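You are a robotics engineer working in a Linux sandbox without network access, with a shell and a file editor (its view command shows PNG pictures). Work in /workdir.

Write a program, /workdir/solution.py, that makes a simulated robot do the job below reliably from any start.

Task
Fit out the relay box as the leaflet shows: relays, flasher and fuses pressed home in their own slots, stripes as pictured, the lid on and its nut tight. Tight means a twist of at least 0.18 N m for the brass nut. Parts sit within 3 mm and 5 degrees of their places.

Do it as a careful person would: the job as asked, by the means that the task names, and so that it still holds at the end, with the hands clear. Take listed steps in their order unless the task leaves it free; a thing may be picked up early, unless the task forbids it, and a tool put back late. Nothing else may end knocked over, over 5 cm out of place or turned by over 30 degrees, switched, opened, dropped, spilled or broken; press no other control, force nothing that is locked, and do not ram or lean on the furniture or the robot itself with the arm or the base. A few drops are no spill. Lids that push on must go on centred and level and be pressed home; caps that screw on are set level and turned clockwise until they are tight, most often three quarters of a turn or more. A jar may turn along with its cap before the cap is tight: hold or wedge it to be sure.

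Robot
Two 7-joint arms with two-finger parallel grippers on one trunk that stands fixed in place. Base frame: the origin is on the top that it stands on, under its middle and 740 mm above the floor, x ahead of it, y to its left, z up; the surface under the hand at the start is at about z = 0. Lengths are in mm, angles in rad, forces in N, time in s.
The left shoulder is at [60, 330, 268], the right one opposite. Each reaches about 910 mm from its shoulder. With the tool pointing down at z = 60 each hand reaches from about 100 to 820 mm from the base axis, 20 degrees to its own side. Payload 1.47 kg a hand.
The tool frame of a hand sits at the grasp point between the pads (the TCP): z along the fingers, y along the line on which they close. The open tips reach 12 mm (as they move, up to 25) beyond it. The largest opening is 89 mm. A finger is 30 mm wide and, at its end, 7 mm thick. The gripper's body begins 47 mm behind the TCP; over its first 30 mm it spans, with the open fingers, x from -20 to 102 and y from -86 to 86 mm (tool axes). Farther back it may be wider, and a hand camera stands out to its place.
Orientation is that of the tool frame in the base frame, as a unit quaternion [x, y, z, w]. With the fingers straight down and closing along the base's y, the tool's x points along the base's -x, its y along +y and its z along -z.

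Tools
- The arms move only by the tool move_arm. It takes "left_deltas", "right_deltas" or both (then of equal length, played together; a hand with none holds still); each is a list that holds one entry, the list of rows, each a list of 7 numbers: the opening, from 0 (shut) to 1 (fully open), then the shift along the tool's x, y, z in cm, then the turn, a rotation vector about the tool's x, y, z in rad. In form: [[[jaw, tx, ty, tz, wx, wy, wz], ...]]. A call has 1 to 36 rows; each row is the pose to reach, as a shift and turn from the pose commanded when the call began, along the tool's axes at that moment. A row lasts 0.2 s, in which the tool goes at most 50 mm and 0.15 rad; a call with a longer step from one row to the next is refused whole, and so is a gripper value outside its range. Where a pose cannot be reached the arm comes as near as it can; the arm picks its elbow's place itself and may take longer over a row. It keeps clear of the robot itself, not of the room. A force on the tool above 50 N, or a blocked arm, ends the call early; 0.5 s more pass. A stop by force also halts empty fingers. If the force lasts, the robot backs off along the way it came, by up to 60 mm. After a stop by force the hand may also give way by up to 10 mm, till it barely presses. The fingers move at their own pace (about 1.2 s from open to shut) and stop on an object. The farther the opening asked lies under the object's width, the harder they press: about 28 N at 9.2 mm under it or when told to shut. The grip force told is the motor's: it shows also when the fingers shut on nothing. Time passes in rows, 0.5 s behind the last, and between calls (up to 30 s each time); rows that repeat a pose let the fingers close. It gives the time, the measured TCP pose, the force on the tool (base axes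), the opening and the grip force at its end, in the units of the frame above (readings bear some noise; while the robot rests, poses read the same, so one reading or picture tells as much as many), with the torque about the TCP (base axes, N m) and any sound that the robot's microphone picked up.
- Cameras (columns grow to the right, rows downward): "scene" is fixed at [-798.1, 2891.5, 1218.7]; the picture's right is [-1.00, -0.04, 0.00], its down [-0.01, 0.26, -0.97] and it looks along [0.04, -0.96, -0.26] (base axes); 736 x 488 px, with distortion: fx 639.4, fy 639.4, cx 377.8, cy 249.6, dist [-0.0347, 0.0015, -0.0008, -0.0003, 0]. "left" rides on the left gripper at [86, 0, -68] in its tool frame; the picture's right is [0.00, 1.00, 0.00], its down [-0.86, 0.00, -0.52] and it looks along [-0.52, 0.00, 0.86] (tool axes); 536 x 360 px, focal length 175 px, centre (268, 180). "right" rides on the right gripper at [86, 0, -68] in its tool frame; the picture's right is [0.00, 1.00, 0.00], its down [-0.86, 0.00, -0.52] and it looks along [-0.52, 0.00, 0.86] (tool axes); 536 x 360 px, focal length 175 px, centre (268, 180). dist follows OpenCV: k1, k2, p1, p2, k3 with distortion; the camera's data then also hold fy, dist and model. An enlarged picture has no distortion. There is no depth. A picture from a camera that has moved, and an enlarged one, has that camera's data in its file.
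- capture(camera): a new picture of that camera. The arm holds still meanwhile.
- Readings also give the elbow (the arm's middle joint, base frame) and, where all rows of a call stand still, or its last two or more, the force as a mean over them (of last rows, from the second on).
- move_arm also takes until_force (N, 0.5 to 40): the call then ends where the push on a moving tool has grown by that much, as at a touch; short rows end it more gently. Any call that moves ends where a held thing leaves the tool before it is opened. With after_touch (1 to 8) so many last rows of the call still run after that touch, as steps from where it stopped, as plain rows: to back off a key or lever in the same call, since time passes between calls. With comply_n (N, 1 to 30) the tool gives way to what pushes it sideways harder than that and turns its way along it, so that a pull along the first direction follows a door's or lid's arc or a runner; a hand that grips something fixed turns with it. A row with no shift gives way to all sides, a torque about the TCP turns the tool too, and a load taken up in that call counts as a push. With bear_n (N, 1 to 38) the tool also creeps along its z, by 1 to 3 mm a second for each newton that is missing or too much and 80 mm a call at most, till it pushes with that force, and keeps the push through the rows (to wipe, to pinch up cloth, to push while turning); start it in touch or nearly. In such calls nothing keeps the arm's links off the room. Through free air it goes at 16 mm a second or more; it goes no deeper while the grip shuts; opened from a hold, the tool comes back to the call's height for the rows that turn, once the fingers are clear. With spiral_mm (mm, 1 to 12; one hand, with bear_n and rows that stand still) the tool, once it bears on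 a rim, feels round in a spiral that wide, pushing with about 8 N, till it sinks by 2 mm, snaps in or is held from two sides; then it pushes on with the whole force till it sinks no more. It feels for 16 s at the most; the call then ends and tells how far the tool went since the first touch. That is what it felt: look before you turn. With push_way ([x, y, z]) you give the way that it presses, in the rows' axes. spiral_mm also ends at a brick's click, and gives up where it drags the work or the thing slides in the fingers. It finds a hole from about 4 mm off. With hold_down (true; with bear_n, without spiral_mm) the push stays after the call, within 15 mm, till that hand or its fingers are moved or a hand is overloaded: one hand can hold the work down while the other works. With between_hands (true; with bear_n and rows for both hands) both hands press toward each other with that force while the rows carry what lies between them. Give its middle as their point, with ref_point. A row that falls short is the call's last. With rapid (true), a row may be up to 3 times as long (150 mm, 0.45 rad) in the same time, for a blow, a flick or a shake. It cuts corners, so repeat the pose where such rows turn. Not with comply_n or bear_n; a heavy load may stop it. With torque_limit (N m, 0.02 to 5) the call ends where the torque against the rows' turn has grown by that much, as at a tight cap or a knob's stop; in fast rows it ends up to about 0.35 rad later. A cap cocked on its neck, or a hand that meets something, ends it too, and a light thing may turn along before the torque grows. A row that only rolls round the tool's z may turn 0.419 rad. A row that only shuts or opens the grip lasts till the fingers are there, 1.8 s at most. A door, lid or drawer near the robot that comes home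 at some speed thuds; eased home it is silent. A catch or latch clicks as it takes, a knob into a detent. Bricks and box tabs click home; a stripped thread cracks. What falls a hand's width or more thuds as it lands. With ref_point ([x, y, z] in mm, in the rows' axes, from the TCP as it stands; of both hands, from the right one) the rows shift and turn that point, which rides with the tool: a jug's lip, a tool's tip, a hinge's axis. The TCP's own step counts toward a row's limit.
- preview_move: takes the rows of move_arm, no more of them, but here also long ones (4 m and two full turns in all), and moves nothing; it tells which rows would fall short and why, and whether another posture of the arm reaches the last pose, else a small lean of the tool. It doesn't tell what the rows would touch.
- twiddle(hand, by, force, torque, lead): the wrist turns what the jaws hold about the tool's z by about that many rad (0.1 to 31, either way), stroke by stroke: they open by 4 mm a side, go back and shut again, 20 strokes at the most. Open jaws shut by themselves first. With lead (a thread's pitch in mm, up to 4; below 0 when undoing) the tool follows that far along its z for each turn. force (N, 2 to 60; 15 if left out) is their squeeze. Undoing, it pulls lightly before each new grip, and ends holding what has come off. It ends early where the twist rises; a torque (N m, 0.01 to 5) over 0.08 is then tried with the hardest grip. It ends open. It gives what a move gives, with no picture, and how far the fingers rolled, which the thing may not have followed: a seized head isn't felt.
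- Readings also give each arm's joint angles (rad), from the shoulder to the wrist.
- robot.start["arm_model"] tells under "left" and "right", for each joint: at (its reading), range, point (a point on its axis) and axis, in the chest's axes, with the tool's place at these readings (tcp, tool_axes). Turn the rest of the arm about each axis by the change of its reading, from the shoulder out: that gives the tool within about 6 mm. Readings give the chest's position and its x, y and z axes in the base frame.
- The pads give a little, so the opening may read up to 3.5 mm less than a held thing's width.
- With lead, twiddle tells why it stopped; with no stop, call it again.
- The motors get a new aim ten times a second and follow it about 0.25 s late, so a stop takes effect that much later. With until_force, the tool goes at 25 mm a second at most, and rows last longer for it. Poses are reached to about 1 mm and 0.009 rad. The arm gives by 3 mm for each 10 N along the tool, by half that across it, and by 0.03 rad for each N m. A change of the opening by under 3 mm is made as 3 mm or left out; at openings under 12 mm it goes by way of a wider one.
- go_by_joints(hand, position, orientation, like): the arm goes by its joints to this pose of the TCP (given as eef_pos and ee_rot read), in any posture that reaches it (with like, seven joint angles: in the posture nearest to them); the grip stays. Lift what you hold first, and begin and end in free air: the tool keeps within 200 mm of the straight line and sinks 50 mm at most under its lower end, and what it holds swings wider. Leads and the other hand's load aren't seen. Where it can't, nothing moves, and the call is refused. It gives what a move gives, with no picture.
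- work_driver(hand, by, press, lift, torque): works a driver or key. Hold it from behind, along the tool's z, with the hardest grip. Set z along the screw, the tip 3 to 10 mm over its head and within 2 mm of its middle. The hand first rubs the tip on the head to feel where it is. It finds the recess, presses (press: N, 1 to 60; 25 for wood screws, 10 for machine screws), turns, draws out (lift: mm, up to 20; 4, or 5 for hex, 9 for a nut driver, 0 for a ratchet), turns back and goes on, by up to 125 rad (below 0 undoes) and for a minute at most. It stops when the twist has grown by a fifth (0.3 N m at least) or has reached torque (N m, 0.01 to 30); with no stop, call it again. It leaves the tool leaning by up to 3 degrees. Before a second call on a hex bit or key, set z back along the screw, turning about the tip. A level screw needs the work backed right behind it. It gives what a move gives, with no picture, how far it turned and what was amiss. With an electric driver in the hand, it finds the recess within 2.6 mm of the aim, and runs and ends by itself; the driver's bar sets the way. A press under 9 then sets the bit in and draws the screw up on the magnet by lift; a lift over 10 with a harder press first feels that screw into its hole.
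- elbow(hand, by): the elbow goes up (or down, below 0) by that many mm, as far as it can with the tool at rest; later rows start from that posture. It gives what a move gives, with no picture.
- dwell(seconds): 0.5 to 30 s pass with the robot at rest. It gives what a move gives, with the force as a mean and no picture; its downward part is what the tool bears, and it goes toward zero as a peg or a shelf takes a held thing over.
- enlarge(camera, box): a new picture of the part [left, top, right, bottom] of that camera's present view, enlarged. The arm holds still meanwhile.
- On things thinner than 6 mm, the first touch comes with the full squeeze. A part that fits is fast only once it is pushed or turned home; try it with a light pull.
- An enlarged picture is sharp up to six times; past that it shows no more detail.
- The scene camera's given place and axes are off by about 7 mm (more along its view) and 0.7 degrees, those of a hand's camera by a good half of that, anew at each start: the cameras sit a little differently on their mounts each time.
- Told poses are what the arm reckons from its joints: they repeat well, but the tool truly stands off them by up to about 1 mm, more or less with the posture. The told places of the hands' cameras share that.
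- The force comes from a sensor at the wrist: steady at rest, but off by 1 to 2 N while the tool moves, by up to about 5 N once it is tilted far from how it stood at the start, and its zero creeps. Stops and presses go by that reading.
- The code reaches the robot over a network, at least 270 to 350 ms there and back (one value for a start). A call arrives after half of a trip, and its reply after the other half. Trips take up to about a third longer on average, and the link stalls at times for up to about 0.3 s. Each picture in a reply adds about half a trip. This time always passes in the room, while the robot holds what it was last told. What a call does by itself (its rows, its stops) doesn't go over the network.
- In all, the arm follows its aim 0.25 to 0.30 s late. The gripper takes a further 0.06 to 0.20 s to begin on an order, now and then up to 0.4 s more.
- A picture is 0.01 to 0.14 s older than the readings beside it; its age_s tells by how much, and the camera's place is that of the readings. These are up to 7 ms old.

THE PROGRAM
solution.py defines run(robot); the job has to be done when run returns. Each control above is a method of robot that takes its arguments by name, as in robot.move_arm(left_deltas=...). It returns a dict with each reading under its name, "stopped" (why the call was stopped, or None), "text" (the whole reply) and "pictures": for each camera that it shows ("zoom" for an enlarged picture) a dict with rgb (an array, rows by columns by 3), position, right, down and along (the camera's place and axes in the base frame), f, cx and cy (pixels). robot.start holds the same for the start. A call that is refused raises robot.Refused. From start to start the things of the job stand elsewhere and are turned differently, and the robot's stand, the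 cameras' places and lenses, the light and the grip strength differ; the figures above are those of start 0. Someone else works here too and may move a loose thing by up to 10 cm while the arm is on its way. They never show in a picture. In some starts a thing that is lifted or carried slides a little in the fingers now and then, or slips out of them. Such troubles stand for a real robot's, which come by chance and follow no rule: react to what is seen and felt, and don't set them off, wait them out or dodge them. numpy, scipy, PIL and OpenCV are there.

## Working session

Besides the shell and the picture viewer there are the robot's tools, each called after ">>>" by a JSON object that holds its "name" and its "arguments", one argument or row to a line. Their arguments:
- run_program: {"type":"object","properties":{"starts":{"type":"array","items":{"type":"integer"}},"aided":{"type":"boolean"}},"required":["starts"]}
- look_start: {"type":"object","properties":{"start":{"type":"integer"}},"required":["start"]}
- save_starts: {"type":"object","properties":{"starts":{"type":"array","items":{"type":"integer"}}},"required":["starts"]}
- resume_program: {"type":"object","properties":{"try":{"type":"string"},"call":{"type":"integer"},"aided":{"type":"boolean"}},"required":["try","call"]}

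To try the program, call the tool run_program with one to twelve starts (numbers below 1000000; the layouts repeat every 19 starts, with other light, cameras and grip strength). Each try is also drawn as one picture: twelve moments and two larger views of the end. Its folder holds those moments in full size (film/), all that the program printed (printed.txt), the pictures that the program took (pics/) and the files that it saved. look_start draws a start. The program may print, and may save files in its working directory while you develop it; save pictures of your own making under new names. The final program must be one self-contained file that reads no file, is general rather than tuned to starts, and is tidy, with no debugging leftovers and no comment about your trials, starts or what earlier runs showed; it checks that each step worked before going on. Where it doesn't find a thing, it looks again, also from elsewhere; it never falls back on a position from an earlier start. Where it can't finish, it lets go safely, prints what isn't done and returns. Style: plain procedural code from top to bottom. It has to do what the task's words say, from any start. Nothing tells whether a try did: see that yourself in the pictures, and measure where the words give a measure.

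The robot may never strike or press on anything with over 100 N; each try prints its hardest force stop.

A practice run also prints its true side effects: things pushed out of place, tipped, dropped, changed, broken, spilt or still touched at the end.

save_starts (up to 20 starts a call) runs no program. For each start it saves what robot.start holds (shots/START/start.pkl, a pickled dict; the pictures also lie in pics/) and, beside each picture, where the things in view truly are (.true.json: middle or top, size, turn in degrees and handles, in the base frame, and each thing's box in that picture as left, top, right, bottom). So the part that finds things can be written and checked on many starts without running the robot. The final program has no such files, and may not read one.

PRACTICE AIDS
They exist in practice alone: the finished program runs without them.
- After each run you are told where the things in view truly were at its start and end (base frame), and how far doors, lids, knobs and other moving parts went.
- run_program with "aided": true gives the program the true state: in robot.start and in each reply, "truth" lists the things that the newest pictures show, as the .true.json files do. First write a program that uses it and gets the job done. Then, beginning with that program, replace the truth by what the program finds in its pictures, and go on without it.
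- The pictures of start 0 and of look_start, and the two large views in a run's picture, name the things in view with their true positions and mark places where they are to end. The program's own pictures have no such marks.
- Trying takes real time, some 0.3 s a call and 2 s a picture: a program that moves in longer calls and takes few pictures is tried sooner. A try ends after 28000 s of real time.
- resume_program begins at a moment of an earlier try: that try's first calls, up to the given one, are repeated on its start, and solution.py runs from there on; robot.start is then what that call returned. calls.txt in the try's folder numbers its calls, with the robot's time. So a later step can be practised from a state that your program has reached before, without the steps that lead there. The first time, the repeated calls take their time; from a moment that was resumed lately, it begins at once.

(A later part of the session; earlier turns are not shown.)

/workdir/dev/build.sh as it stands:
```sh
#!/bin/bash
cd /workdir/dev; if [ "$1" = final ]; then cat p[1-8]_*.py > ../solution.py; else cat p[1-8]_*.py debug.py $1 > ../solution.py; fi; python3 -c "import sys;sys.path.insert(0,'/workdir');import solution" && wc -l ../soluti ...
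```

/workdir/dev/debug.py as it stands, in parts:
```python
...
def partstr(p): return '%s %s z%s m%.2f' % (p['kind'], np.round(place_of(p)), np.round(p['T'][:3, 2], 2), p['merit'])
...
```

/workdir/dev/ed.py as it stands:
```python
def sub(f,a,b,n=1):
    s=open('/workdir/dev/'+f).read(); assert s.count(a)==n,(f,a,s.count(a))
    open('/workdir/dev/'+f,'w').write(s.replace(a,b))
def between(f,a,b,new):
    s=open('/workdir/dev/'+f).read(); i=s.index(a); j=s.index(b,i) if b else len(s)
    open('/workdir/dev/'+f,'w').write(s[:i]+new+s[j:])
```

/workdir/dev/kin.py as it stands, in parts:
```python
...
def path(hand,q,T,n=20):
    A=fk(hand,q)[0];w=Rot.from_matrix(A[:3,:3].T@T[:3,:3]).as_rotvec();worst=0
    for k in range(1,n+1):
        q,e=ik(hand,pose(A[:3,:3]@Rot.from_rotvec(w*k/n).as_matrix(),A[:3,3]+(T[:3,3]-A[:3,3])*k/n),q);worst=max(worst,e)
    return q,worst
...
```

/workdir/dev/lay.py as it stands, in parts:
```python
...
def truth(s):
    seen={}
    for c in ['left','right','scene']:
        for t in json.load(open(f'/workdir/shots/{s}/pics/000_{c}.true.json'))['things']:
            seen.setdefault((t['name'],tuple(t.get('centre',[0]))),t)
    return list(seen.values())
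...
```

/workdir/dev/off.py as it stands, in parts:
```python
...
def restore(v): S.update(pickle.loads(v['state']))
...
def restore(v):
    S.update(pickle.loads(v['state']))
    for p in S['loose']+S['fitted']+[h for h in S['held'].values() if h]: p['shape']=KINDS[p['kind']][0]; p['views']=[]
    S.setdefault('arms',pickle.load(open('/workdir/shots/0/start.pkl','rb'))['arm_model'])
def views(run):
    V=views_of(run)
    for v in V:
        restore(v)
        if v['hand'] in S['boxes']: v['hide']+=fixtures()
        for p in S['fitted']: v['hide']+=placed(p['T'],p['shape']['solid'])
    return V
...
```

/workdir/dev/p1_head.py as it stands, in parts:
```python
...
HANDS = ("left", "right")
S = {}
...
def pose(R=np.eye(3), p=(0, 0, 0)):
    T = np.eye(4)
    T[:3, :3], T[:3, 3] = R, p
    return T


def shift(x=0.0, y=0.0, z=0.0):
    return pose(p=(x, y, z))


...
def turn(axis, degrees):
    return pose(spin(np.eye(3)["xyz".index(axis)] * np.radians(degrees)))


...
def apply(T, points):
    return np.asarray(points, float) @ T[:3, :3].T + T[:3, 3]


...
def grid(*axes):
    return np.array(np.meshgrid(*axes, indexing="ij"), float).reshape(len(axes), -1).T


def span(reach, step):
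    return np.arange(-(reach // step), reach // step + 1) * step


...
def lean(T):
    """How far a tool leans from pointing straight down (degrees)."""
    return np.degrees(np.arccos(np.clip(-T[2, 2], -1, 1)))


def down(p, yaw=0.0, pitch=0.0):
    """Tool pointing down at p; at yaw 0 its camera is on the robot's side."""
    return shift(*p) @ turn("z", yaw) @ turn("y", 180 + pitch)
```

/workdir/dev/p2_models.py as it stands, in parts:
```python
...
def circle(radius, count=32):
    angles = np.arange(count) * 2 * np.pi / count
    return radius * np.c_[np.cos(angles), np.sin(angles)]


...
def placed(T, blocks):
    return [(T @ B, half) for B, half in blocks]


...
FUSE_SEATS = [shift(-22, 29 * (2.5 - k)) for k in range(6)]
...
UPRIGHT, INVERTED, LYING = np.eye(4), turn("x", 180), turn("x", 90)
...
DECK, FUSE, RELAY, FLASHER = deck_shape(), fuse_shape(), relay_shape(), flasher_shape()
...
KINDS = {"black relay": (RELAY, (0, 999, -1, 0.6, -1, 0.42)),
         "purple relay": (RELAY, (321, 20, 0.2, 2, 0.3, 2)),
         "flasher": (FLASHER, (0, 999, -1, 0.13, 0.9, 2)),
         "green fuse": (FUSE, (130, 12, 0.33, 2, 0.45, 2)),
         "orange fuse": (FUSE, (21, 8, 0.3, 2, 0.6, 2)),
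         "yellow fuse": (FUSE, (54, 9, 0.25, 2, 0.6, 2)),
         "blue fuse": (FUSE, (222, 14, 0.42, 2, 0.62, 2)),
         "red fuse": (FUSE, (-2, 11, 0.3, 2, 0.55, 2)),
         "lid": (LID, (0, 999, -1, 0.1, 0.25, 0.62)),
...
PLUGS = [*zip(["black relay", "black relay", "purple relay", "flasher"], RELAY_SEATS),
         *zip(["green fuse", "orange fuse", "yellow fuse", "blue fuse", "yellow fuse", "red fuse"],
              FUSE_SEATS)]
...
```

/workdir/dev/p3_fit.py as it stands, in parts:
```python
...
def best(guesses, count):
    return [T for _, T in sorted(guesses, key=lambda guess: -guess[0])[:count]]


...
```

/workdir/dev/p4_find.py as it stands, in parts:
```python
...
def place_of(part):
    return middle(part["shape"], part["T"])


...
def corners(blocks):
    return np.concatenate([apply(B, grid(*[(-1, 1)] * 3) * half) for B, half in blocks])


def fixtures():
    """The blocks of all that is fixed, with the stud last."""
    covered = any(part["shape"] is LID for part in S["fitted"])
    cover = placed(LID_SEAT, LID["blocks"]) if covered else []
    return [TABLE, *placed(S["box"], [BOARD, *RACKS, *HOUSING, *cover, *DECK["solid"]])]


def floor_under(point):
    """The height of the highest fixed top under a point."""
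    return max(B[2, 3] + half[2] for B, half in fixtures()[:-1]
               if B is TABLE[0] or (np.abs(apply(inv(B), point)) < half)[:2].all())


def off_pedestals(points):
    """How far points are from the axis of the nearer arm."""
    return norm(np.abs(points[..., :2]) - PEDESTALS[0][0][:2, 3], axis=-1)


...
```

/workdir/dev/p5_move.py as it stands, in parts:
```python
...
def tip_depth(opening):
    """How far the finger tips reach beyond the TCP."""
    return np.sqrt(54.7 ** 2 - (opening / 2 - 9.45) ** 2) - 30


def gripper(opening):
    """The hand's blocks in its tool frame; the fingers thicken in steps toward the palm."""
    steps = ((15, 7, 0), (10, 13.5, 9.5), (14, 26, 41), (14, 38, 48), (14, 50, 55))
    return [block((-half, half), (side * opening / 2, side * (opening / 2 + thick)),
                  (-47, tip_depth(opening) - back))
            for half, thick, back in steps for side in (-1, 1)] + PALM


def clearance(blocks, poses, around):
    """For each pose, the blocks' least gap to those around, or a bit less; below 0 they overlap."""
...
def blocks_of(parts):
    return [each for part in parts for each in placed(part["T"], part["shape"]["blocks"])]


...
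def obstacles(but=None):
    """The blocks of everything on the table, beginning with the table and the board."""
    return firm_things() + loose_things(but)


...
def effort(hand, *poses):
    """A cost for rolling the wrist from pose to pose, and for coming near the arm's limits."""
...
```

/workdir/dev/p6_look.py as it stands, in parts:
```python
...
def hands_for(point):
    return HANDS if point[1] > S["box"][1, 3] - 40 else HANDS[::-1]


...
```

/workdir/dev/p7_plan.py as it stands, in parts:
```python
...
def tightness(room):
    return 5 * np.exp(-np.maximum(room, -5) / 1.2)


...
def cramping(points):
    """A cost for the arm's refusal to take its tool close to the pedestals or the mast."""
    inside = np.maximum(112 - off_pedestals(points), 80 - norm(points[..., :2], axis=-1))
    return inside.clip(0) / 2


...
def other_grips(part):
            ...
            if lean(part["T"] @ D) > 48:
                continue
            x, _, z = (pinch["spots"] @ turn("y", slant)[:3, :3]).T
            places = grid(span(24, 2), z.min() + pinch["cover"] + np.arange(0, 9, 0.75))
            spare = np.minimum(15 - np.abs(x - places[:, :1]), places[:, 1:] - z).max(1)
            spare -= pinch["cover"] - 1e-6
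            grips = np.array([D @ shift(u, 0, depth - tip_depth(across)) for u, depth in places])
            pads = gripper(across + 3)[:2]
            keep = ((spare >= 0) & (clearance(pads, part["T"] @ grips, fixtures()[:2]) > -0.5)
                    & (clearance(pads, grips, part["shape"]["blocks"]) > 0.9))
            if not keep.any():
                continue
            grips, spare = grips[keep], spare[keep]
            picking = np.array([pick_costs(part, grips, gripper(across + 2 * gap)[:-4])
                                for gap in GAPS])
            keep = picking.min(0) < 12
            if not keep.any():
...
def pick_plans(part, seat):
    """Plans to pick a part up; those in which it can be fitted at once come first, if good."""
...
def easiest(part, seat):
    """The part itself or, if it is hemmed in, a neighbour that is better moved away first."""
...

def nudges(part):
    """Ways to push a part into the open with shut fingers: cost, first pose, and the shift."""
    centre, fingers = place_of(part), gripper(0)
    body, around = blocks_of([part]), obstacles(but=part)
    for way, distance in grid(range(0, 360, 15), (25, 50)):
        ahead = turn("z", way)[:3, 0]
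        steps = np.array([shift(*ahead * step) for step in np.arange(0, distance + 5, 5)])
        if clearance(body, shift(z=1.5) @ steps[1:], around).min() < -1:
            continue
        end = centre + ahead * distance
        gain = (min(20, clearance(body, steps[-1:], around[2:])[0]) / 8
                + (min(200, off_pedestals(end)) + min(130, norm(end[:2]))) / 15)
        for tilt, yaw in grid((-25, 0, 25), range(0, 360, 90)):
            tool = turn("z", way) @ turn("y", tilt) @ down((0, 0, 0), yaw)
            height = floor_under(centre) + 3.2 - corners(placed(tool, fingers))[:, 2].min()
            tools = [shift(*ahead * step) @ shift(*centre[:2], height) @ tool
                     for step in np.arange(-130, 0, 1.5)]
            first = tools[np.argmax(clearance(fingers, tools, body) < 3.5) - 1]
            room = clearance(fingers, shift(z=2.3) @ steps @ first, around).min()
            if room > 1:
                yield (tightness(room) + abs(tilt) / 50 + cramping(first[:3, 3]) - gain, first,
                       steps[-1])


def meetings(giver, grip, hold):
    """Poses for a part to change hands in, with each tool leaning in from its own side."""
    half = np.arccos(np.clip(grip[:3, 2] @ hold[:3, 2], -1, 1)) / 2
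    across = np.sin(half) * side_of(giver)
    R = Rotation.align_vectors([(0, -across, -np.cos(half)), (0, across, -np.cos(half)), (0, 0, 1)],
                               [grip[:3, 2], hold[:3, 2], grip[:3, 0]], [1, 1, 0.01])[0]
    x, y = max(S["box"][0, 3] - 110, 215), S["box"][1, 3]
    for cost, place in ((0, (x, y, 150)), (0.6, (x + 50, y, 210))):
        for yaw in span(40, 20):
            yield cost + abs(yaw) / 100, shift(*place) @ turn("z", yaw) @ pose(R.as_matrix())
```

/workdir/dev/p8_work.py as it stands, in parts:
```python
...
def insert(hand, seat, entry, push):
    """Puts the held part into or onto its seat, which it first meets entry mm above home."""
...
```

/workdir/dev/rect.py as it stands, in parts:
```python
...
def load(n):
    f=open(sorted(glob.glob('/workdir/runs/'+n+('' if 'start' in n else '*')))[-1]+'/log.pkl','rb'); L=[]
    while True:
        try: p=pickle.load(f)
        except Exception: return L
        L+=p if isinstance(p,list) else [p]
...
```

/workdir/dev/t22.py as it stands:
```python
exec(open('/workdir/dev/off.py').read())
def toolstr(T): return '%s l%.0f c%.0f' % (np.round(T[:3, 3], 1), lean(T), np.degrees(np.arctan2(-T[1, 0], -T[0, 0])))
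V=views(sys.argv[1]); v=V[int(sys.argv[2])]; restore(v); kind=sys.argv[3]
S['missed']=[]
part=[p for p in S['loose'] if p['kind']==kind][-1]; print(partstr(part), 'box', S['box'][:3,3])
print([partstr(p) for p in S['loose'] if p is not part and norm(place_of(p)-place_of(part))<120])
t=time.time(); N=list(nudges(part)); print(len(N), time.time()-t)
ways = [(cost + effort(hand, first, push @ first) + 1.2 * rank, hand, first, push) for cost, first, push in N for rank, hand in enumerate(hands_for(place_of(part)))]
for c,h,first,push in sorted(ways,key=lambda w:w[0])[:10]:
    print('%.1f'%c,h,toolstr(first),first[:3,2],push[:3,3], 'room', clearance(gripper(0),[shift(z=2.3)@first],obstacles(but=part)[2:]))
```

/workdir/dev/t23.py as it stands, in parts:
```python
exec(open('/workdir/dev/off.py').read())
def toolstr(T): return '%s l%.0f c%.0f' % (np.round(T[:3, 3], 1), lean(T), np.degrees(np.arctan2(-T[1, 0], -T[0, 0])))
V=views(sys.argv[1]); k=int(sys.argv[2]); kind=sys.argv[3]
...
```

```bash
cd /workdir; cat dev/mock.py | head -90; python3 - <<'E'
import json,glob,numpy as np
f=sorted(glob.glob('shots/0/**/*.true.json',recursive=True)); print(f); d=json.load(open(f[0])); print(str(d)[:700])
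E
```

```text
import sys,traceback;sys.path.insert(0,'/workdir/dev')
exec(open('/workdir/dev/off.py').read())
from lay import truth
exec(open('/workdir/dev/kin2.py').read())
def tool(T): return '%s lean%.0f cam%.0f' % (np.round(T[:3, 3]), lean(T), np.degrees(np.arctan2(-T[1, 0], -T[0, 0])))
class Mock:
    class Refused(Exception): pass
    def __init__(s,n):
        s.start=pickle.load(open(f'/workdir/shots/{n}/start.pkl','rb')); s.r=dict(s.start); s.n=0; s.rows=0
    def move_arm(s,left_deltas=None,right_deltas=None,**o):
        h='left' if left_deltas else 'right'; rows=(left_deltas or right_deltas)[0]; s.n+=1; s.rows+=len(rows)
        assert 1<=len(rows)<=36
        A=tcp(h); q=np.array(s.r[h+'_joint angles'],float); prev=A
        for r in rows:
            T=A@small(np.r_[np.array(r[1:4])*10,r[4:]]); D=inv(prev)@T; prev=T
            assert norm(D[:3,3])<50.01 and norm(rotvec(D))<.1501,(D,)
            for _ in range(6):
                F,P,ax=arm_pose(h,q); miss=np.r_[(T-F)[:3,3]/300,cv2.Rodrigues(T[:3,:3]@F[:3,:3].T)[0].ravel()]
                J=np.vstack([np.cross(ax,F[:3,3]-P).T/300,ax.T]); Ji=J.T@inv(J@J.T+1e-3*np.eye(6)); q+=Ji@miss+(np.eye(7)-Ji@J)@(-.1*q*[0,0,1,0,1,0,0])
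        s.r=dict(s.r); s.r.update({h+'_eef_pos':T[:3,3],h+'_ee_rot':Rotation.from_matrix(T[:3,:3]).as_quat(),h+'_joint angles':q,h+'_grip_width':max(rows[-1][0]*88.9,s.w.get(h,0) if rows[-1][0]==0 else 0),'text':'','stopped':None})
        return s.r
    def preview_move(s,**a): s.n+=1; return {'every row is in reach':'','text':''}
    def twiddle(s,**a): return dict(s.r,stopped='torque asked for')
def world(n):
    T=truth(n); b=[t for t in T if t['name']=='relay box'][0]['centre']; parts=[]; k=0; rng=np.random.default_rng(n)
    F=[t for t in json.load(open(f'/workdir/shots/{n}/pics/000_left.true.json'))['things'] if t['name']=='blade fuse']
    F+=[t for t in T if t['name']=='blade fuse' and all(t['centre']!=f['centre'] for f in F)]
    for t,(kind,_) in zip(F,PLUGS[4:]):
        parts.append((kind,shift(*t['centre'][:2],t['centre'][2]-.55)@turn('z',t['yaw'])@turn('y',t['tilt'])@turn('z',90)@shift(z=-4.45)))
    for t in T:
        c=t['centre']; kind={'lamp relay':'black relay','horn relay':'purple relay','flasher can':'flasher'}.get(t['name'])
        if kind: parts.append((kind,shift(*c[:2],30)@turn('z',t['yaw']+90)))
        if t['name']=='clear lid': parts.append(('lid',shift(*c[:2],64)@turn('z',t['yaw']+90)))
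        if t['name']=='brass nut': parts.append(('nut',shift(*c)@turn('z',t['yaw'])@turn('y',t['tilt'])@shift(z=-7.5)))
    return shift(*b[:2],58),[dict(kind=k,shape=KINDS[k][0],T=T,merit=1,views=[]) for k,T in parts]
import json
def begin(robot):
    S.update(robot=robot, reading=robot.start, arms=robot.start["arm_model"], aim={h:tcp(h) for h in ()}, opening={}, held={h:None for h in HANDS}, hints=[], fitted=[], missed=[], used=[], snaps=0)
    for h in HANDS: S['aim'][h],S['opening'][h]=tcp(h),width(h)
    S['box'],S['loose']=world(N); S['boxes']={h:S['box'] for h in HANDS}; S['leaflet']=S['box']@shift(125,0,-58); robot.w={}
    for h in HANDS: move(h, down((380, 270 * side_of(h), 380), 25 * side_of(h), 15))
    if ONLY: 
        for k,seat in PLUGS[:4]:
            p=[p for p in S['loose'] if p['kind']==k][0]; forget(p); S['fitted'].append(dict(p,T=S['box']@seat))
        del PLUGS[:4]
def look(*a): return {'hide':[]}
def refine(views,shape,T,*a,**k): return T,1
def measure_grip(h,b): pass
def deck_in(v,h): return S["box"]
def find(kind):
    P=sorted([p for p in S['loose'] if p['kind']==kind],key=lambda p:-p['merit'])
    if not P: raise SystemExit
    if not close_views(place_of(P[0])): print('   no close views',kind)
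    return P[0]
def grip_part(h,a): S['robot'].w[h]=a; set_jaws(h,0); return True
def press(h,l):
    held=S['held'][h]; lower(h,{id(LID):28,id(NUT):12}.get(id(held['shape']),14) if held else 14); return tcp(h)
_pick=pick_up
def pick_up(part,seat):
    t=time.process_time(); p=_pick(part,seat); T=part['T']@p['grip']
    if p['cost']>float(sys.argv[3]): print('  ',part['kind'],p['hand'][0],p['then'],'cost %.1f w%.0f gap%.1f'%(p['cost'],p['width'],p['gap']),tool(T),'%.1fs'%(time.process_time()-t))
    return p
_let=let_go
def let_go(h,gap):
    held=S['held'][h]; _let(h,gap); S['robot'].w[h]=0
    if gap==4:
        T=tcp(h)@inv(held['grip']); print('   laid',tool(tcp(h)),np.round(T[:3,2],2))
        S['loose'][-1]['T']=level_pose(held['shape'],shift(z=9)@T) if level_pose(held['shape'],shift(z=9)@T) is not None else shift(z=9)@T
ONLY=False
for N in range(int(sys.argv[1]),int(sys.argv[2])):
    R=Mock(N); t=time.process_time()
    try: run(R)
    except SystemExit: pass
    print(N,'calls',R.n,'rows',R.rows,'cpu %.0f'%(time.process_time()-t),flush=True)
['shots/0/pics/000_left.true.json', 'shots/0/pics/000_right.true.json', 'shots/0/pics/000_scene.true.json']
{'time_s': 0.0, 'things': [{'name': 'clear lid', 'centre': [357.0, -295.0, 43.0], 'size': [198.0, 118.0, 62.0], 'yaw': -86.0, 'tilt': 0, 'foot_top_z': [12.0, 74.0], 'box': [0, 91, 116, 157]}, {'name': 'blade fuse', 'centre': [307.0, 266.0, 17.0], 'size': [9.0, 29.0, 34.0], 'yaw': 77.0, 'tilt': 90, 'foot_top_z': [12.0, 21.0], 'box': [299, 90, 318, 109]}, {'name': 'blade fuse', 'centre': [314.0, 324.0, 17.0], 'size': [9.0, 29.0, 34.0], 'yaw': 77.0, 'tilt': 90, 'foot_top_z': [12.0, 21.0], 'box': [324, 93, 344, 111]}, {'name': 'blade fuse', 'centre': [237.0, 100.0, 35.0], 'size': [9.0, 29.0, 34.0], 'yaw': -90.0, 'tilt': 0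, 'foot_top_z': [18.0, 52.0], 'box': [220, 48, 229, 69]}, {'name': 'blade f
```

```bash
cd /workdir; cat dev/lay.py | head -20; python3 - <<'E'
import sys;sys.path.insert(0,'dev')
from lay import truth
import numpy as np, cv2
im=np.full((900,1000,3),255,'u1')
def P(x,y): return (int(500-y*1.1),int(350-x*1.1*1.3))
def R(x,y,c): cv2.rectangle(im,P(x[0],y[0]),P(x[1],y[1]),c,1)
R((-170,100),(-370,370),(0,0,0));R((-135,-85),(130,350),(0,99,200));R((-10,40),(132,350),(0,99,200));R((-67,67),(-115,115),(0,0,0))
for n in range(19):
    T=truth(n); b=[t for t in T if t['name']=='relay box'][0]['centre']
    for t in T:
        x,y=np.subtract(t['centre'],b)[:2]
        if t['name']=='blade fuse':
            cv2.circle(im,P(x,y),5,(0,0,255) if abs(t['tilt']-90)<3 else (0,160,0) if t['tilt']<3 else (255,0,0),-1)
            if 3<t['tilt']<87 or t['tilt']>93: print(n,'fuse',x,y,t['centre'][2],t['tilt'])
        if t['name']=='brass nut': cv2.circle(im,P(x,y),9,(0,180,220),2); print(n,'nut',x,y,t['centre'],t['tilt']) if t['tilt'] or t['centre'][2]<19 else 0
        if t['name']=='clear lid': cv2.polylines(im,[np.array([P(*p) for p in cv2.boxPoints(((x,y),(198,118),t['yaw']))])],True,(180,180,180))
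cv2.imwrite('v/a.png',im[100:800])
E
```

```text
import json,pickle,numpy as np,cv2,sys
def truth(s):
    seen={}
    for c in ['left','right','scene']:
        for t in json.load(open(f'/workdir/shots/{s}/pics/000_{c}.true.json'))['things']:
            seen.setdefault((t['name'],tuple(t.get('centre',[0]))),t)
    return list(seen.values())
if __name__=='__main__':
  ims=[]
  for s in range(int(sys.argv[1]),int(sys.argv[2])):
    T=truth(s); b=[t for t in T if t['name']=='relay box'][0]['centre']
    sc=.62
    im=np.full((int(400*sc),int(900*sc),3),255,'u1')
    P=lambda x,y:(int((450-(y-b[1]))*sc),int((150-(x-b[0]))*sc))
    def rect(cx,cy,l,w,yaw,col,th=1):
        a=np.radians(yaw);R=np.array([[np.cos(a),-np.sin(a)],[np.sin(a),np.cos(a)]])
        pts=[P(*(R@[i*l/2,j*w/2]+[cx,cy])) for i,j in((-1,-1),(1,-1),(1,1),(-1,1))]
        cv2.polylines(im,[np.array(pts)],True,col,th,cv2.LINE_AA)
    rect(b[0]-35,b[1],270,740,0,(150,150,150));rect(b[0]-110,b[1]+240,50,220,0,(150,150,150));rect(b[0]+15,b[1]+241,50,218,0,(150,150,150));rect(b[0],b[1],136,230,0,(0,0,0))
    for sy in(330,-330): cv2.circle(im,P(60,sy),int(65*sc),(0,0,0),1)
3 nut -180.0 -82.0 [167.0, -32.0, 12.0] 53
5 fuse 109.0 350.0 10.0 109
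9 nut -184.0 23.0 [113.0, 23.0, 13.0] 90
10 fuse 105.0 362.0 14.0 102
10 fuse 109.0 253.0 14.0 126
10 nut -214.0 -215.0 [83.0, -165.0, 8.0] 0
12 nut -189.0 -147.0 [158.0, -147.0, 8.0] 0
13 fuse -80.0 374.0 15.0 117
16 fuse 72.0 379.0 13.0 106
17 fuse 61.0 381.0 10.0 110
```

View /workdir/v/a.png

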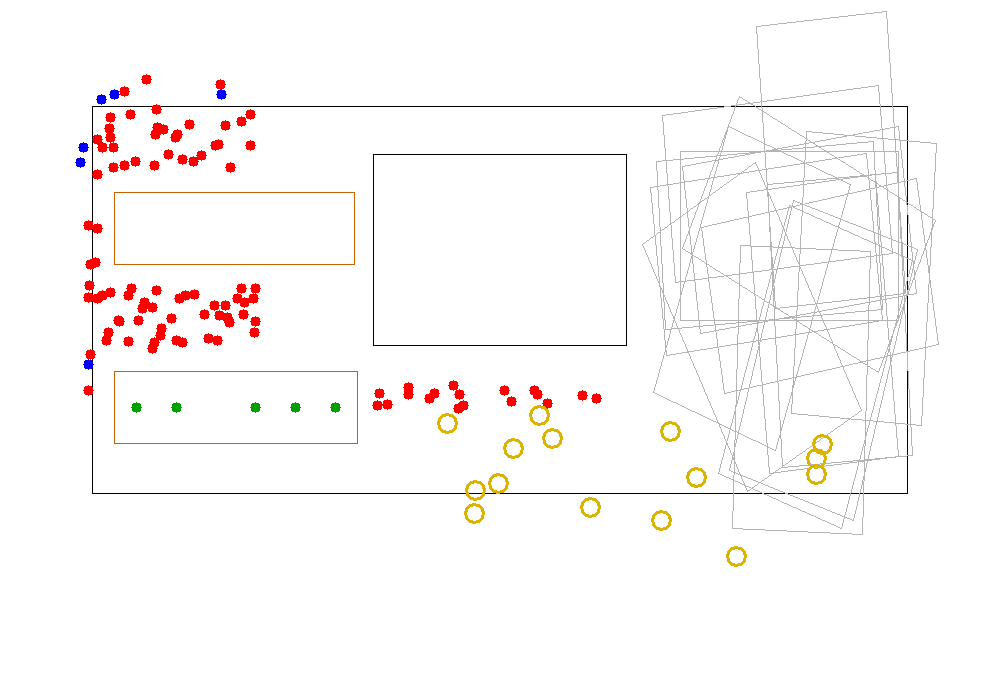

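```bash
cd /workdir; cat dev/kin2.py | head -40; python3 - <<'E'
import sys;sys.path.insert(0,'dev')
from lay import truth
import numpy as np
out=[]
for n in range(19):
    T=truth(n); b=[t for t in T if t['name']=='relay box'][0]['centre']
    L=[t for t in T if t['name']=='wiring leaflet'][0]
    F=np.array([t['centre'] for t in T if t['name']=='blade fuse'])
    D=np.linalg.norm(F[:,None]-F,axis=2)+999*np.eye(len(F))
    out.append((n,*b[:2],*np.subtract(L['centre'],b)[:2],L['yaw'],round(D.min())))
print(np.array(out).astype(int).T)
E
grep -h '\*leaflet' runs/022_*/notes.txt | sed -e 's/  */ /g'
```

```text
def arm_pose(hand, joints):
    """The tool's pose, and a point on each joint's axis with that axis."""
    model, T = S["arms"][hand], shift(*S["reading"]["chest position"])
    points, axes = [], []
    for axis, point, zero, angle in zip(np.array(model["axis"]), np.array(model["point"]),
                                        model["at"], joints):
        points.append(apply(T, point))
        axes.append(T[:3, :3] @ axis)
        R = spin(axis * (angle - zero))
        T = T @ pose(R, point - R @ point)
    return T @ pose(np.array(model["tool_axes"]).T, model["tcp"]), np.array(points), np.array(axes)


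def joint_margin(hand, path):
    """How far from their stops the joints stay along a path (rad)."""
    joints = np.array(S["reading"][hand + "_joint angles"], float)
    low, high = np.array(S["arms"][hand]["range"]).T
    margins = []
    for T in path[::-3][::-1]:
        for _ in range(12):
            F, points, axes = arm_pose(hand, joints)
            miss = np.r_[(T - F)[:3, 3] / 300, cv2.Rodrigues(T[:3, :3] @ F[:3, :3].T)[0].ravel()]
            if norm(miss) < 5e-3:
                break
            J = np.vstack([np.cross(axes, F[:3, 3] - points).T / 300, axes.T])
            step = J.T @ np.linalg.solve(J @ J.T + 1e-3 * np.eye(6), miss)
            joints += step * min(1, 0.4 / np.abs(step).max())
        else:
            return -1
        margins.append(min((joints - low).min(), (high - joints).min()))
        if margins[-1] < -0.1:
            break
    return min(margins[-1], min(margins) + 0.1)


[[  0   1   2   3   4   5   6   7   8   9  10  11  12  13  14  15  16  17
   18]
 [347 347 347 347 347 297 297 347 347 297 297 297 347 347 347 347 347 297
  347]
 [-50 -50  50  50  50   0 -50  50  50   0  50 -50   0 -50 -50   0 -50  50
  -50]
 [233 220 226 220 233 228 225 220 229 216 219 227 234 226 226 237 234 225
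  227]
 [ 35  19 -57 102 -54 -39 -18  38  34   4 -31  34 -31 -17  10 -56   8   0
  -17]
 [-92 -90 -92 -89 -91 -91 -88 -92 -89 -91 -90 -89 -90 -89 -88 -91 -90 -90
  -88]
 [ 58  36  42  62  41  47  43  37  47  46  50  62  40  44  53  59  51  43
   70]]
[59 #36] *leaflet [472. 146.4 -0.8] [0.1 0.9 1.3] 0.6518766340905477
[62 #37] *leaflet [429.9 -37.6 -0.5] [ 0. 2.3 -1.3] 0.7196006505901138
[61 #37] *leaflet [417. 5.7 -2.2] [-0.2 0.1 -0.8] 0.6005860735888675
[56 #37] *leaflet [428.5 -17.3 -0.3] [ 0.2 -1. 1.2] 0.6437036849978462
[58 #38] *leaflet [478.7 -42.2 -2.3] [0.1 3.3 1.7] 0.7562274222473585
[58 #36] *leaflet [485.3 -42.8 -0.3] [ 0. 0.3 -0.2] 0.7281324660127934
```

```bash
cd /workdir; cat > dev/stress.py <<'E'
exec(open('/workdir/dev/off.py').read())
import multiprocessing as mp
def toolstr(T): return '%s l%.0f c%.0f' % (np.round(T[:3, 3]), lean(T), np.degrees(np.arctan2(-T[1, 0], -T[0, 0])))
V=views('022_start24'); restore(V[87]); base=dict(S); del V
ZONES=[((56,120),(225,368)),((-76,-25),(222,372)),((-100,25),(365,376)),((-112,-95),(-90,112))]
def pts(shape): return np.concatenate([apply(B,grid(*[np.linspace(-1,1,9)]*3)*h) for B,h in shape['blocks']])
def settle(shape,xy,R0,c):
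    P=pts(shape)-c; best=None
    for a,b in grid(span(36,3),span(36,3)):
        R=(turn('x',a)@turn('y',b)@R0)[:3,:3]; Q=P@R.T
        q=Q[:,:2]+xy-S['box'][:2,3]
        fl=12*((q[:,0]>-170)&(q[:,0]<100)&(abs(q[:,1])<370))
        z=(fl-Q[:,2]).max()+0.002*np.hypot(a,b)
        if best is None or z<best[0]: best=(z,R)
    return pose(best[1],(*xy,best[0]))@shift(*-c)
def case(seed):
    rng=np.random.default_rng(seed); S.update(base); S['missed']=[]
    S['box']=shift(rng.choice([297,347]),rng.choice([-50,0,50]),58); S['boxes']={h:S['box'] for h in HANDS}
    S['leaflet']=S['box']@shift(rng.uniform(120,138),rng.uniform(-60,100),-58)
    S['fitted']=[dict(kind=k,shape=KINDS[k][0],T=S['box']@s) for k,s in PLUGS[:4]]
    S['loose']=[]
    while len(S['loose'])<6:
        Z=ZONES[rng.choice(4,p=[.33,.42,.08,.17])]; xy=S['box'][:2,3]+[rng.uniform(*Z[0]),rng.uniform(*Z[1])]
        R0=turn('z',rng.uniform(0,360))@LYING
        T=shift(*xy,16.45)@R0@shift(z=-4.45)
        if clearance(FUSE['blocks'],[T],obstacles()[2:])[0]<1 or any(norm(apply(p['T'],(0,0,4.45))[:2]-xy)<38 for p in S['loose']): continue
        if not S['loose']: T=settle(FUSE,xy,R0,np.array([0,0,7.]))
        S['loose'].append(dict(kind='red fuse',shape=FUSE,T=T,merit=1,views=[]))
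    part=S['loose'][0]; t=time.time()
    ch=easiest(part,FUSE_SEATS[0]); P=list(pick_plans(ch,FUSE_SEATS[0])); p=P[0] if P else None
    cost=p['cost'] if p else 99
    N=len(list(nudges(ch))) if cost>7 else -1
    msg='%d box%s rel%s z%s %s'%(seed,S['box'][:2,3],np.round(place_of(ch)-S['box'][:3,3]*(1,1,0)),np.round(ch['T'][:3,2],2),'nb' if ch is not part else '')
    if p:
        T=ch['T']@p['grip']; ob=obstacles(but=ch); g=gripper(p['width']+2*p['gap'])
        C=np.array([[clearance([b],[shift(z=2.3)@T],[o])[0] for o in ob] for b in g]); C[:,:2]=99
        k=np.argsort(C.ravel())[:1]
        msg+=' %.1f %s %s w%.0f g%.1f %s %s'%(cost,p['hand'][0],p['then'],p['width'],p['gap'],toolstr(T),[(*map(int,np.unravel_index(i,C.shape)),round(float(C.ravel()[i]),1)) for i in k])
    return cost,N,msg+' nudges %d'%N
if __name__=='__main__':
    with mp.Pool(2) as pool: R=pool.map(case,range(int(sys.argv[1]),int(sys.argv[2])))
    c=np.array([r[0] for r in R]); print(np.histogram(c,[0,3,4,5,6,7,8,10,12,16,1000]))
    for r in sorted(R,key=lambda r:-r[0]):
        if r[0]>7.5: print(r[2])
E
time OMP_NUM_THREADS=1 OPENBLAS_NUM_THREADS=1 python3 dev/stress.py 0 400
```

```text
(array([115, 180,  83,  11,   4,   2,   2,   0,   0,   3]), array([   0,    3,    4,    5,    6,    7,    8,   10,   12,   16, 1000]))
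3 box[347. -50.] rel[105. 244.  14.] z[ 0.53  0.78 -0.34]  nudges 0
300 box[297.  50.] rel[105. 348.  14.] z[0.11 0.99 0.02]  nudges 0
363 box[297.  50.] rel[114. 260.  12.] z[-0.47 -0.81  0.34]  nudges 0
370 box[297.  50.] rel[-38. 249.  16.] z[ 0.27 -0.96  0.  ]  9.4 l lay w29 g1.5 [255. 313.  40.] l45 c106 [(2, 3, 1.1)] nudges 6
46 box[347.  50.] rel[-39. 371.  17.] z[-0.68 -0.61  0.4 ]  8.1 l lay w34 g1.5 [322. 429.  36.] l42 c-64 [(1, 9, 1.4)] nudges 0
real	2m33.111s
user	4m52.540s
sys	0m0.551s
```

```bash
cd /workdir; cat > dev/t25.py <<'E'
src=open('/workdir/dev/stress.py').read().split("if __name__")[0]; exec(src)
for seed in map(int,sys.argv[1:]):
    print(case(seed)[2], 'leaflet', (S['leaflet']-S['box'])[:2,3]); part=S['loose'][0]; print(part['T'][:3,:3].T)
    keep=S['leaflet']; S['leaflet']=shift(x=500)@keep
    P=list(pick_plans(part,FUSE_SEATS[0])); S['leaflet']=keep
    for p in P[:40:4]:
        T=part['T']@p['grip']; ob=obstacles(but=part); g=gripper(p['width']+2*p['gap'])
        C=np.array([[clearance([b],[shift(z=2.3)@T],[o])[0] for o in ob] for b in g]); C[:,:2]=99
        k=np.argsort(C.ravel())[:3]
        print('   %.1f'%p['cost'],p['hand'][0],p['then'],p['width'],p['gap'],toolstr(T),[(*map(int,np.unravel_index(i,C.shape)),round(float(C.ravel()[i]),1)) for i in k])
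E
python3 dev/t25.py 3 300 363
```

```text
3 box[347. -50.] rel[105. 244.  14.] z[ 0.53  0.78 -0.34]  nudges 0 leaflet [124.26  68.2 ]
[[-0.65  0.63  0.42]
 [ 0.54 -0.    0.84]
 [ 0.53  0.78 -0.34]]
   3.1 l pass 29.2 4.5 [454. 180.  38.] l33 c-124 [(14, 11, -99.0), (10, 11, -65.2), (9, 11, -41.5)]
   4.3 l lay 34.3 4.5 [457. 193.  39.] l27 c152 [(11, 11, -34.0), (0, 11, -9.5), (2, 11, -6.5)]
   4.7 l lay 29.2 4.5 [464. 192.  35.] l26 c-137 [(14, 11, -47.4), (9, 11, -38.0), (10, 11, -37.6)]
   4.8 l lay 34.3 4.5 [462. 189.  37.] l20 c-33 [(10, 11, -24.9), (13, 11, -18.7), (5, 11, -13.8)]
   4.9 l pass 24.4 4.5 [448. 171.  42.] l33 c56 [(14, 11, -99.0), (10, 11, -58.3), (13, 11, -40.5)]
   5.2 l lay 29.2 4.5 [458. 185.  38.] l44 c-116 [(14, 11, -84.4), (10, 11, -83.7), (9, 11, -51.4)]
   5.6 l lay 34.3 4.5 [464. 187.  34.] l23 c-38 [(14, 11, -57.9), (10, 11, -42.8), (13, 11, -40.3)]
   5.8 r lay 29.2 4.5 [458. 185.  38.] l33 c-144 [(11, 11, -32.5), (9, 11, -26.0), (10, 11, -22.1)]
   6.5 r lay 29.2 4.5 [464. 192.  35.] l26 c49 [(14, 11, -79.7), (10, 11, -51.8), (8, 11, -44.4)]
   8.8 r pass 24.4 4.5 [448. 171.  42.] l33 c-124 [(14, 11, -99.0), (10, 11, -58.3), (12, 11, -37.0)]
300 box[297.  50.] rel[105. 348.  14.] z[0.11 0.99 0.02]  nudges 0 leaflet [130.08   0.77]
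[[-0.8   0.08  0.59]
 [ 0.59 -0.08  0.8 ]
 [ 0.11  0.99  0.02]]
363 box[297.  50.] rel[114. 260.  12.] z[-0.47 -0.81  0.34]  nudges 0 leaflet [136.33  22.43]
[[ 0.78 -0.56 -0.26]
 [ 0.41  0.14  0.9 ]
 [-0.47 -0.81  0.34]]
   3.8 l lay 29.2 4.5 [411. 298.  37.] l26 c-120 [(9, 11, -29.9), (14, 11, -19.3), (7, 11, -19.0)]
   4.3 l lay 29.2 4.5 [418. 310.  34.] l16 c56 [(8, 11, -26.3), (14, 11, -19.3), (6, 11, -19.0)]
   4.5 l lay 29.2 4.5 [414. 303.  37.] l28 c47 [(8, 11, -21.3), (6, 11, -13.8), (10, 11, -12.0)]
   5.5 r lay 29.2 4.5 [414. 303.  37.] l28 c-133 [(9, 11, -21.3), (7, 11, -13.8), (10, 11, -12.0)]
   11.1 r lay 29.2 4.5 [418. 310.  34.] l16 c-124 [(9, 11, -26.3), (14, 11, -19.3), (7, 11, -19.0)]
   26.9 r lay 29.2 4.5 [414. 303.  37.] l38 c-115 [(9, 11, -17.7), (7, 11, -13.4), (10, 11, -13.3)]
```

```bash
cd /workdir; cat > dev/t26.py <<'E'
src=open('/workdir/dev/stress.py').read().split("if __name__")[0]; exec(src)
case(int(sys.argv[1])); part=S['loose'][0]; print([partstr(p) for p in S['loose']]); print(clearance(FUSE['blocks'],[part['T']],fixtures()[:1]),clearance(FUSE['blocks'],[part['T']],fixtures()[1:2]))
for pinch in part["shape"]["pinches"]:
    for slant in range(0, 360, 15):
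        D, across = pinch["T"] @ turn("y", slant), pinch["width"]
        if lean(part["T"] @ D) > 48: continue
        x, _, z = (pinch["spots"] @ turn("y", slant)[:3, :3]).T
        places = grid(span(24, 2), z.min() + pinch["cover"] + np.arange(0, 9, 0.75))
        spare = np.minimum(15 - np.abs(x - places[:, :1]), places[:, 1:] - z).max(1)
        spare -= pinch["cover"] - 1e-6
        grips = np.array([D @ shift(u, 0, depth - tip_depth(across)) for u, depth in places])
        pads = gripper(across + 3)[:2]
        a=clearance(pads, part["T"] @ grips, fixtures()[:2]); b=clearance(pads, grips, part["shape"]["blocks"]); ok=spare>=0
        print(across,slant,round(lean(part['T']@D)),ok.sum(),a[ok].max().round(1),b[ok].max().round(1), (ok&(a>-.5)&(b>.9)).sum())
E
python3 dev/t26.py 300
```

```text
['red fuse [402. 398.  14.] z[0.11 0.99 0.02] m1.00', 'red fuse [253. 357.  16.] z[0.95 0.31 0.  ] m1.00', 'red fuse [272. 415.  16.] z[0.77 0.63 0.  ] m1.00', 'red fuse [248. 281.  16.] z[ 0.03 -1.    0.  ] m1.00', 'red fuse [389. 326.  16.] z[0.72 0.69 0.  ] m1.00', 'red fuse [194. 138.  16.] z[-0.95 -0.31  0.  ] m1.00']
[1.24] [-1.2]
29.2 240 45 186 -2.9 1.5 0
29.2 255 38 204 -2.4 1.5 0
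29.2 270 36 228 -1.8 1.5 0
29.2 285 40 204 -2.7 1.5 0
29.2 300 47 186 -3.0 1.5 0
34.3 0 36 156 -1.1 1.5 0
34.3 285 39 156 -1.5 1.5 0
34.3 300 24 156 -1.6 1.5 0
34.3 315 9 156 -1.8 1.5 0
34.3 330 7 156 -1.4 1.5 0
34.3 345 21 156 -1.2 1.5 0
24.4 240 45 155 -2.0 0.4 0
24.4 255 38 155 -1.7 1.5 0
24.4 270 36 156 -1.2 1.5 0
24.4 285 40 155 -1.9 1.5 0
24.4 300 47 155 -2.1 1.5 0
```

```bash
cd /workdir; python3 - <<'E'
exec(open('dev/ed.py').read())
sub('p7_plan.py','fixtures()[:2]) > -0.5)','fixtures()[:2]) > -2)')
between('p7_plan.py','def nudges(part):','def meetings(','''def nudges(part):
    """Ways to push a part into the open with shut fingers: cost, first pose, and the shift."""
    centre, fingers = place_of(part), gripper(0)
    body, around = blocks_of([part]), obstacles(but=part)
    floors = sorted({floor_under(centre + (dx, dy, 0)) for dx, dy in grid((-15, 15), (-15, 15))})
    for way, distance in grid(range(0, 360, 15), (25, 50)):
        ahead = turn("z", way)[:3, 0]
        steps = np.array([shift(*ahead * step) for step in np.arange(0, distance + 5, 5)])
        if clearance(body, shift(z=2.5) @ steps[1:], around).min() < -1:
            continue
        end = centre + ahead * distance
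        gain = (min(20, clearance(body, steps[-1:], around[2:])[0]) / 8
                + (min(200, off_pedestals(end)) + min(130, norm(end[:2]))) / 15)
        for tilt, yaw, floor in grid((-25, 0, 25), range(0, 360, 90), floors):
            tool = turn("z", way) @ turn("y", tilt) @ down((0, 0, 0), yaw)
            height = floor + 3.2 - corners(placed(tool, fingers))[:, 2].min()
            tools = [shift(*ahead * step) @ shift(*centre[:2], height) @ tool
                     for step in np.arange(-130, 0, 1.5)]
            gaps = clearance(fingers, tools, body)
            first = tools[np.argmax(gaps < 3.5) - 1]
            room = clearance(fingers, shift(z=2.3) @ steps @ first, around).min()
            if room > 1 and gaps.min() < -1.5:
                yield (tightness(room) + abs(tilt) / 50 + floor / 10 + cramping(first[:3, 3])
                       - gain, first, steps[-1])


''')
E
cat > dev/t27.py <<'E'
src=open('/workdir/dev/stress.py').read().split("if __name__")[0]; exec(src)
for seed in map(int,sys.argv[1:]):
    print(case(seed)[2], 'leaflet', (S['leaflet']-S['box'])[:2,3]); part=S['loose'][0]
    N=list(nudges(part))
    ways = [(cost + effort(hand, first, push @ first) + 1.2 * rank, hand, first, push) for cost, first, push in N for rank, hand in enumerate(hands_for(place_of(part)))]
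    for c,h,first,push in sorted(ways,key=lambda w:w[0])[:4]:
        print('   %.1f'%c,h,toolstr(first),first[:3,2],push[:3,3])
E
python3 dev/t27.py 3 300 363 46; python3 dev/t22.py 020_start30 141 'red fuse' | head -5
```

```text
3 box[347. -50.] rel[105. 244.  14.] z[ 0.53  0.78 -0.34]  nudges 4 leaflet [124.26  68.2 ]
   -20.4 left [452. 157.  39.] l0 c-0 [ 0. -0. -1.] [ 0. 25.  0.]
   -20.2 left [452. 224.  39.] l0 c-0 [ 0. -0. -1.] [ -0. -50.   0.]
   -20.2 left [452. 224.  39.] l0 c-0 [ 0. -0. -1.] [ -0. -25.   0.]
   -19.8 right [452. 224.  39.] l0 c-0 [ 0. -0. -1.] [ -0. -25.   0.]
300 box[297.  50.] rel[105. 348.  14.] z[0.11 0.99 0.02]  5.5 l lay w34 g4.5 [415. 389.  33.] l7 c174 [(3, 29, 17.6)] nudges -1 leaflet [130.08   0.77]
   -23.2 left [366. 388.  39.] l0 c-165 [-0. -0. -1.] [24.15  6.47  0.  ]
   -23.2 left [366. 388.  39.] l0 c-165 [-0. -0. -1.] [48.3  12.94  0.  ]
   -23.2 left [368. 378.  39.] l0 c-150 [-0. -0. -1.] [21.65 12.5   0.  ]
   -23.2 left [368. 378.  39.] l0 c-150 [-0. -0. -1.] [43.3 25.   0. ]
363 box[297.  50.] rel[114. 260.  12.] z[-0.47 -0.81  0.34]  10.7 l lay w34 g2.5 [421. 319.  30.] l20 c-31 [(1, 28, 8.8)] nudges 97 leaflet [136.33  22.43]
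   -23.0 left [385. 295.  39.] l0 c-60 [ 0. -0. -1.] [43.3 25.   0. ]
   -22.8 left [380. 292.  39.] l0 c-150 [-0. -0. -1.] [21.65 12.5   0.  ]
   -22.8 left [375. 301.  39.] l0 c-165 [-0. -0. -1.] [24.15  6.47  0.  ]
   -22.7 left [388. 287.  39.] l0 c-135 [-0. -0. -1.] [35.36 35.36  0.  ]
46 box[347.  50.] rel[-39. 371.  17.] z[-0.68 -0.61  0.4 ]  7.6 l lay w34 g2.5 [323. 428.  35.] l42 c-64 [(1, 9, 2.4)] nudges 100 leaflet [121.39 -16.39]
   -22.9 left [351. 421.  39.] l0 c180 [-0.  0. -1.] [-25.   0.   0.]
   -22.9 left [342. 421.  39.] l0 c-90 [-0. -0. -1.] [-25.   0.   0.]
   -22.8 left [342. 421.  39.] l0 c90 [ 0.  0. -1.] [-25.   0.   0.]
   -22.7 left [281. 414.  39.] l0 c-75 [ 0. -0. -1.] [48.3  12.94  0.  ]
red fuse [198. 318.  16.] z[-0.29 -0.96 -0.  ] m0.86 box [297.03 -49.84  58.  ]
[]
60 0.9263312816619873
-20.7 left [169.7 318.1  43.2] l25 c180 [-0.42  0.   -0.91] [50.  0.  0.] room [4.11]
-20.5 left [169.7 318.1  39.8] l25 c90 [-0.42  0.   -0.91] [50.  0.  0.] room [2.59]
```

```bash
cd /workdir; dev/build.sh final; awk 'length>100{print FILENAME": "FNR": "length}' dev/p[1-8]_*.py; python3 -m pyflakes solution.py 2>&1 | head; python3 - <<'E'
import ast,re,collections
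src=open('/workdir/solution.py').read(); t=ast.parse(src)
names=collections.Counter(n.id for n in ast.walk(t) if isinstance(n,ast.Name) and isinstance(n.ctx,ast.Load))
defs=[n.name for n in t.body if isinstance(n,(ast.FunctionDef,ast.ClassDef))]+[x.id for n in t.body if isinstance(n,ast.Assign) for tt in n.targets for x in ast.walk(tt) if isinstance(x,ast.Name)]
print('unused',[d for d in defs if not names[d]], 'dups',[d for d,c in collections.Counter(defs).items() if c>1])
for f in [n for n in ast.walk(t) if isinstance(n,ast.FunctionDef)]:
    st={n.id for n in ast.walk(f) if isinstance(n,ast.Name) and isinstance(n.ctx,ast.Store)}|{a.arg for a in f.args.args}
    ld={n.id for n in ast.walk(f) if isinstance(n,ast.Name) and isinstance(n.ctx,ast.Load)}
    if st-ld-{'_'}: print(f.name,st-ld-{'_'})
    sh=st&set(defs)
    if sh: print('shadow',f.name,sh)
E
```

```text
1854 ../solution.py
dev/p6_look.py: 100: 101
dev/p8_work.py: 263: 101
python3.13: No module named pyflakes
unused ['run'] dups []
shadow sides {'corners', 'outline'}
shadow cuboid {'width'}
shadow lathe {'corners'}
shadow mark {'outline'}
shadow oblong {'width'}
shadow deck_shape {'corners'}
blade {'n'}
shadow blade {'width', 'outline'}
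shadow pinch {'width'}
shadow round_pinches {'width'}
shadow edge_offsets {'line'}
shadow locate {'lean'}
shadow other_grips {'pinch'}
```

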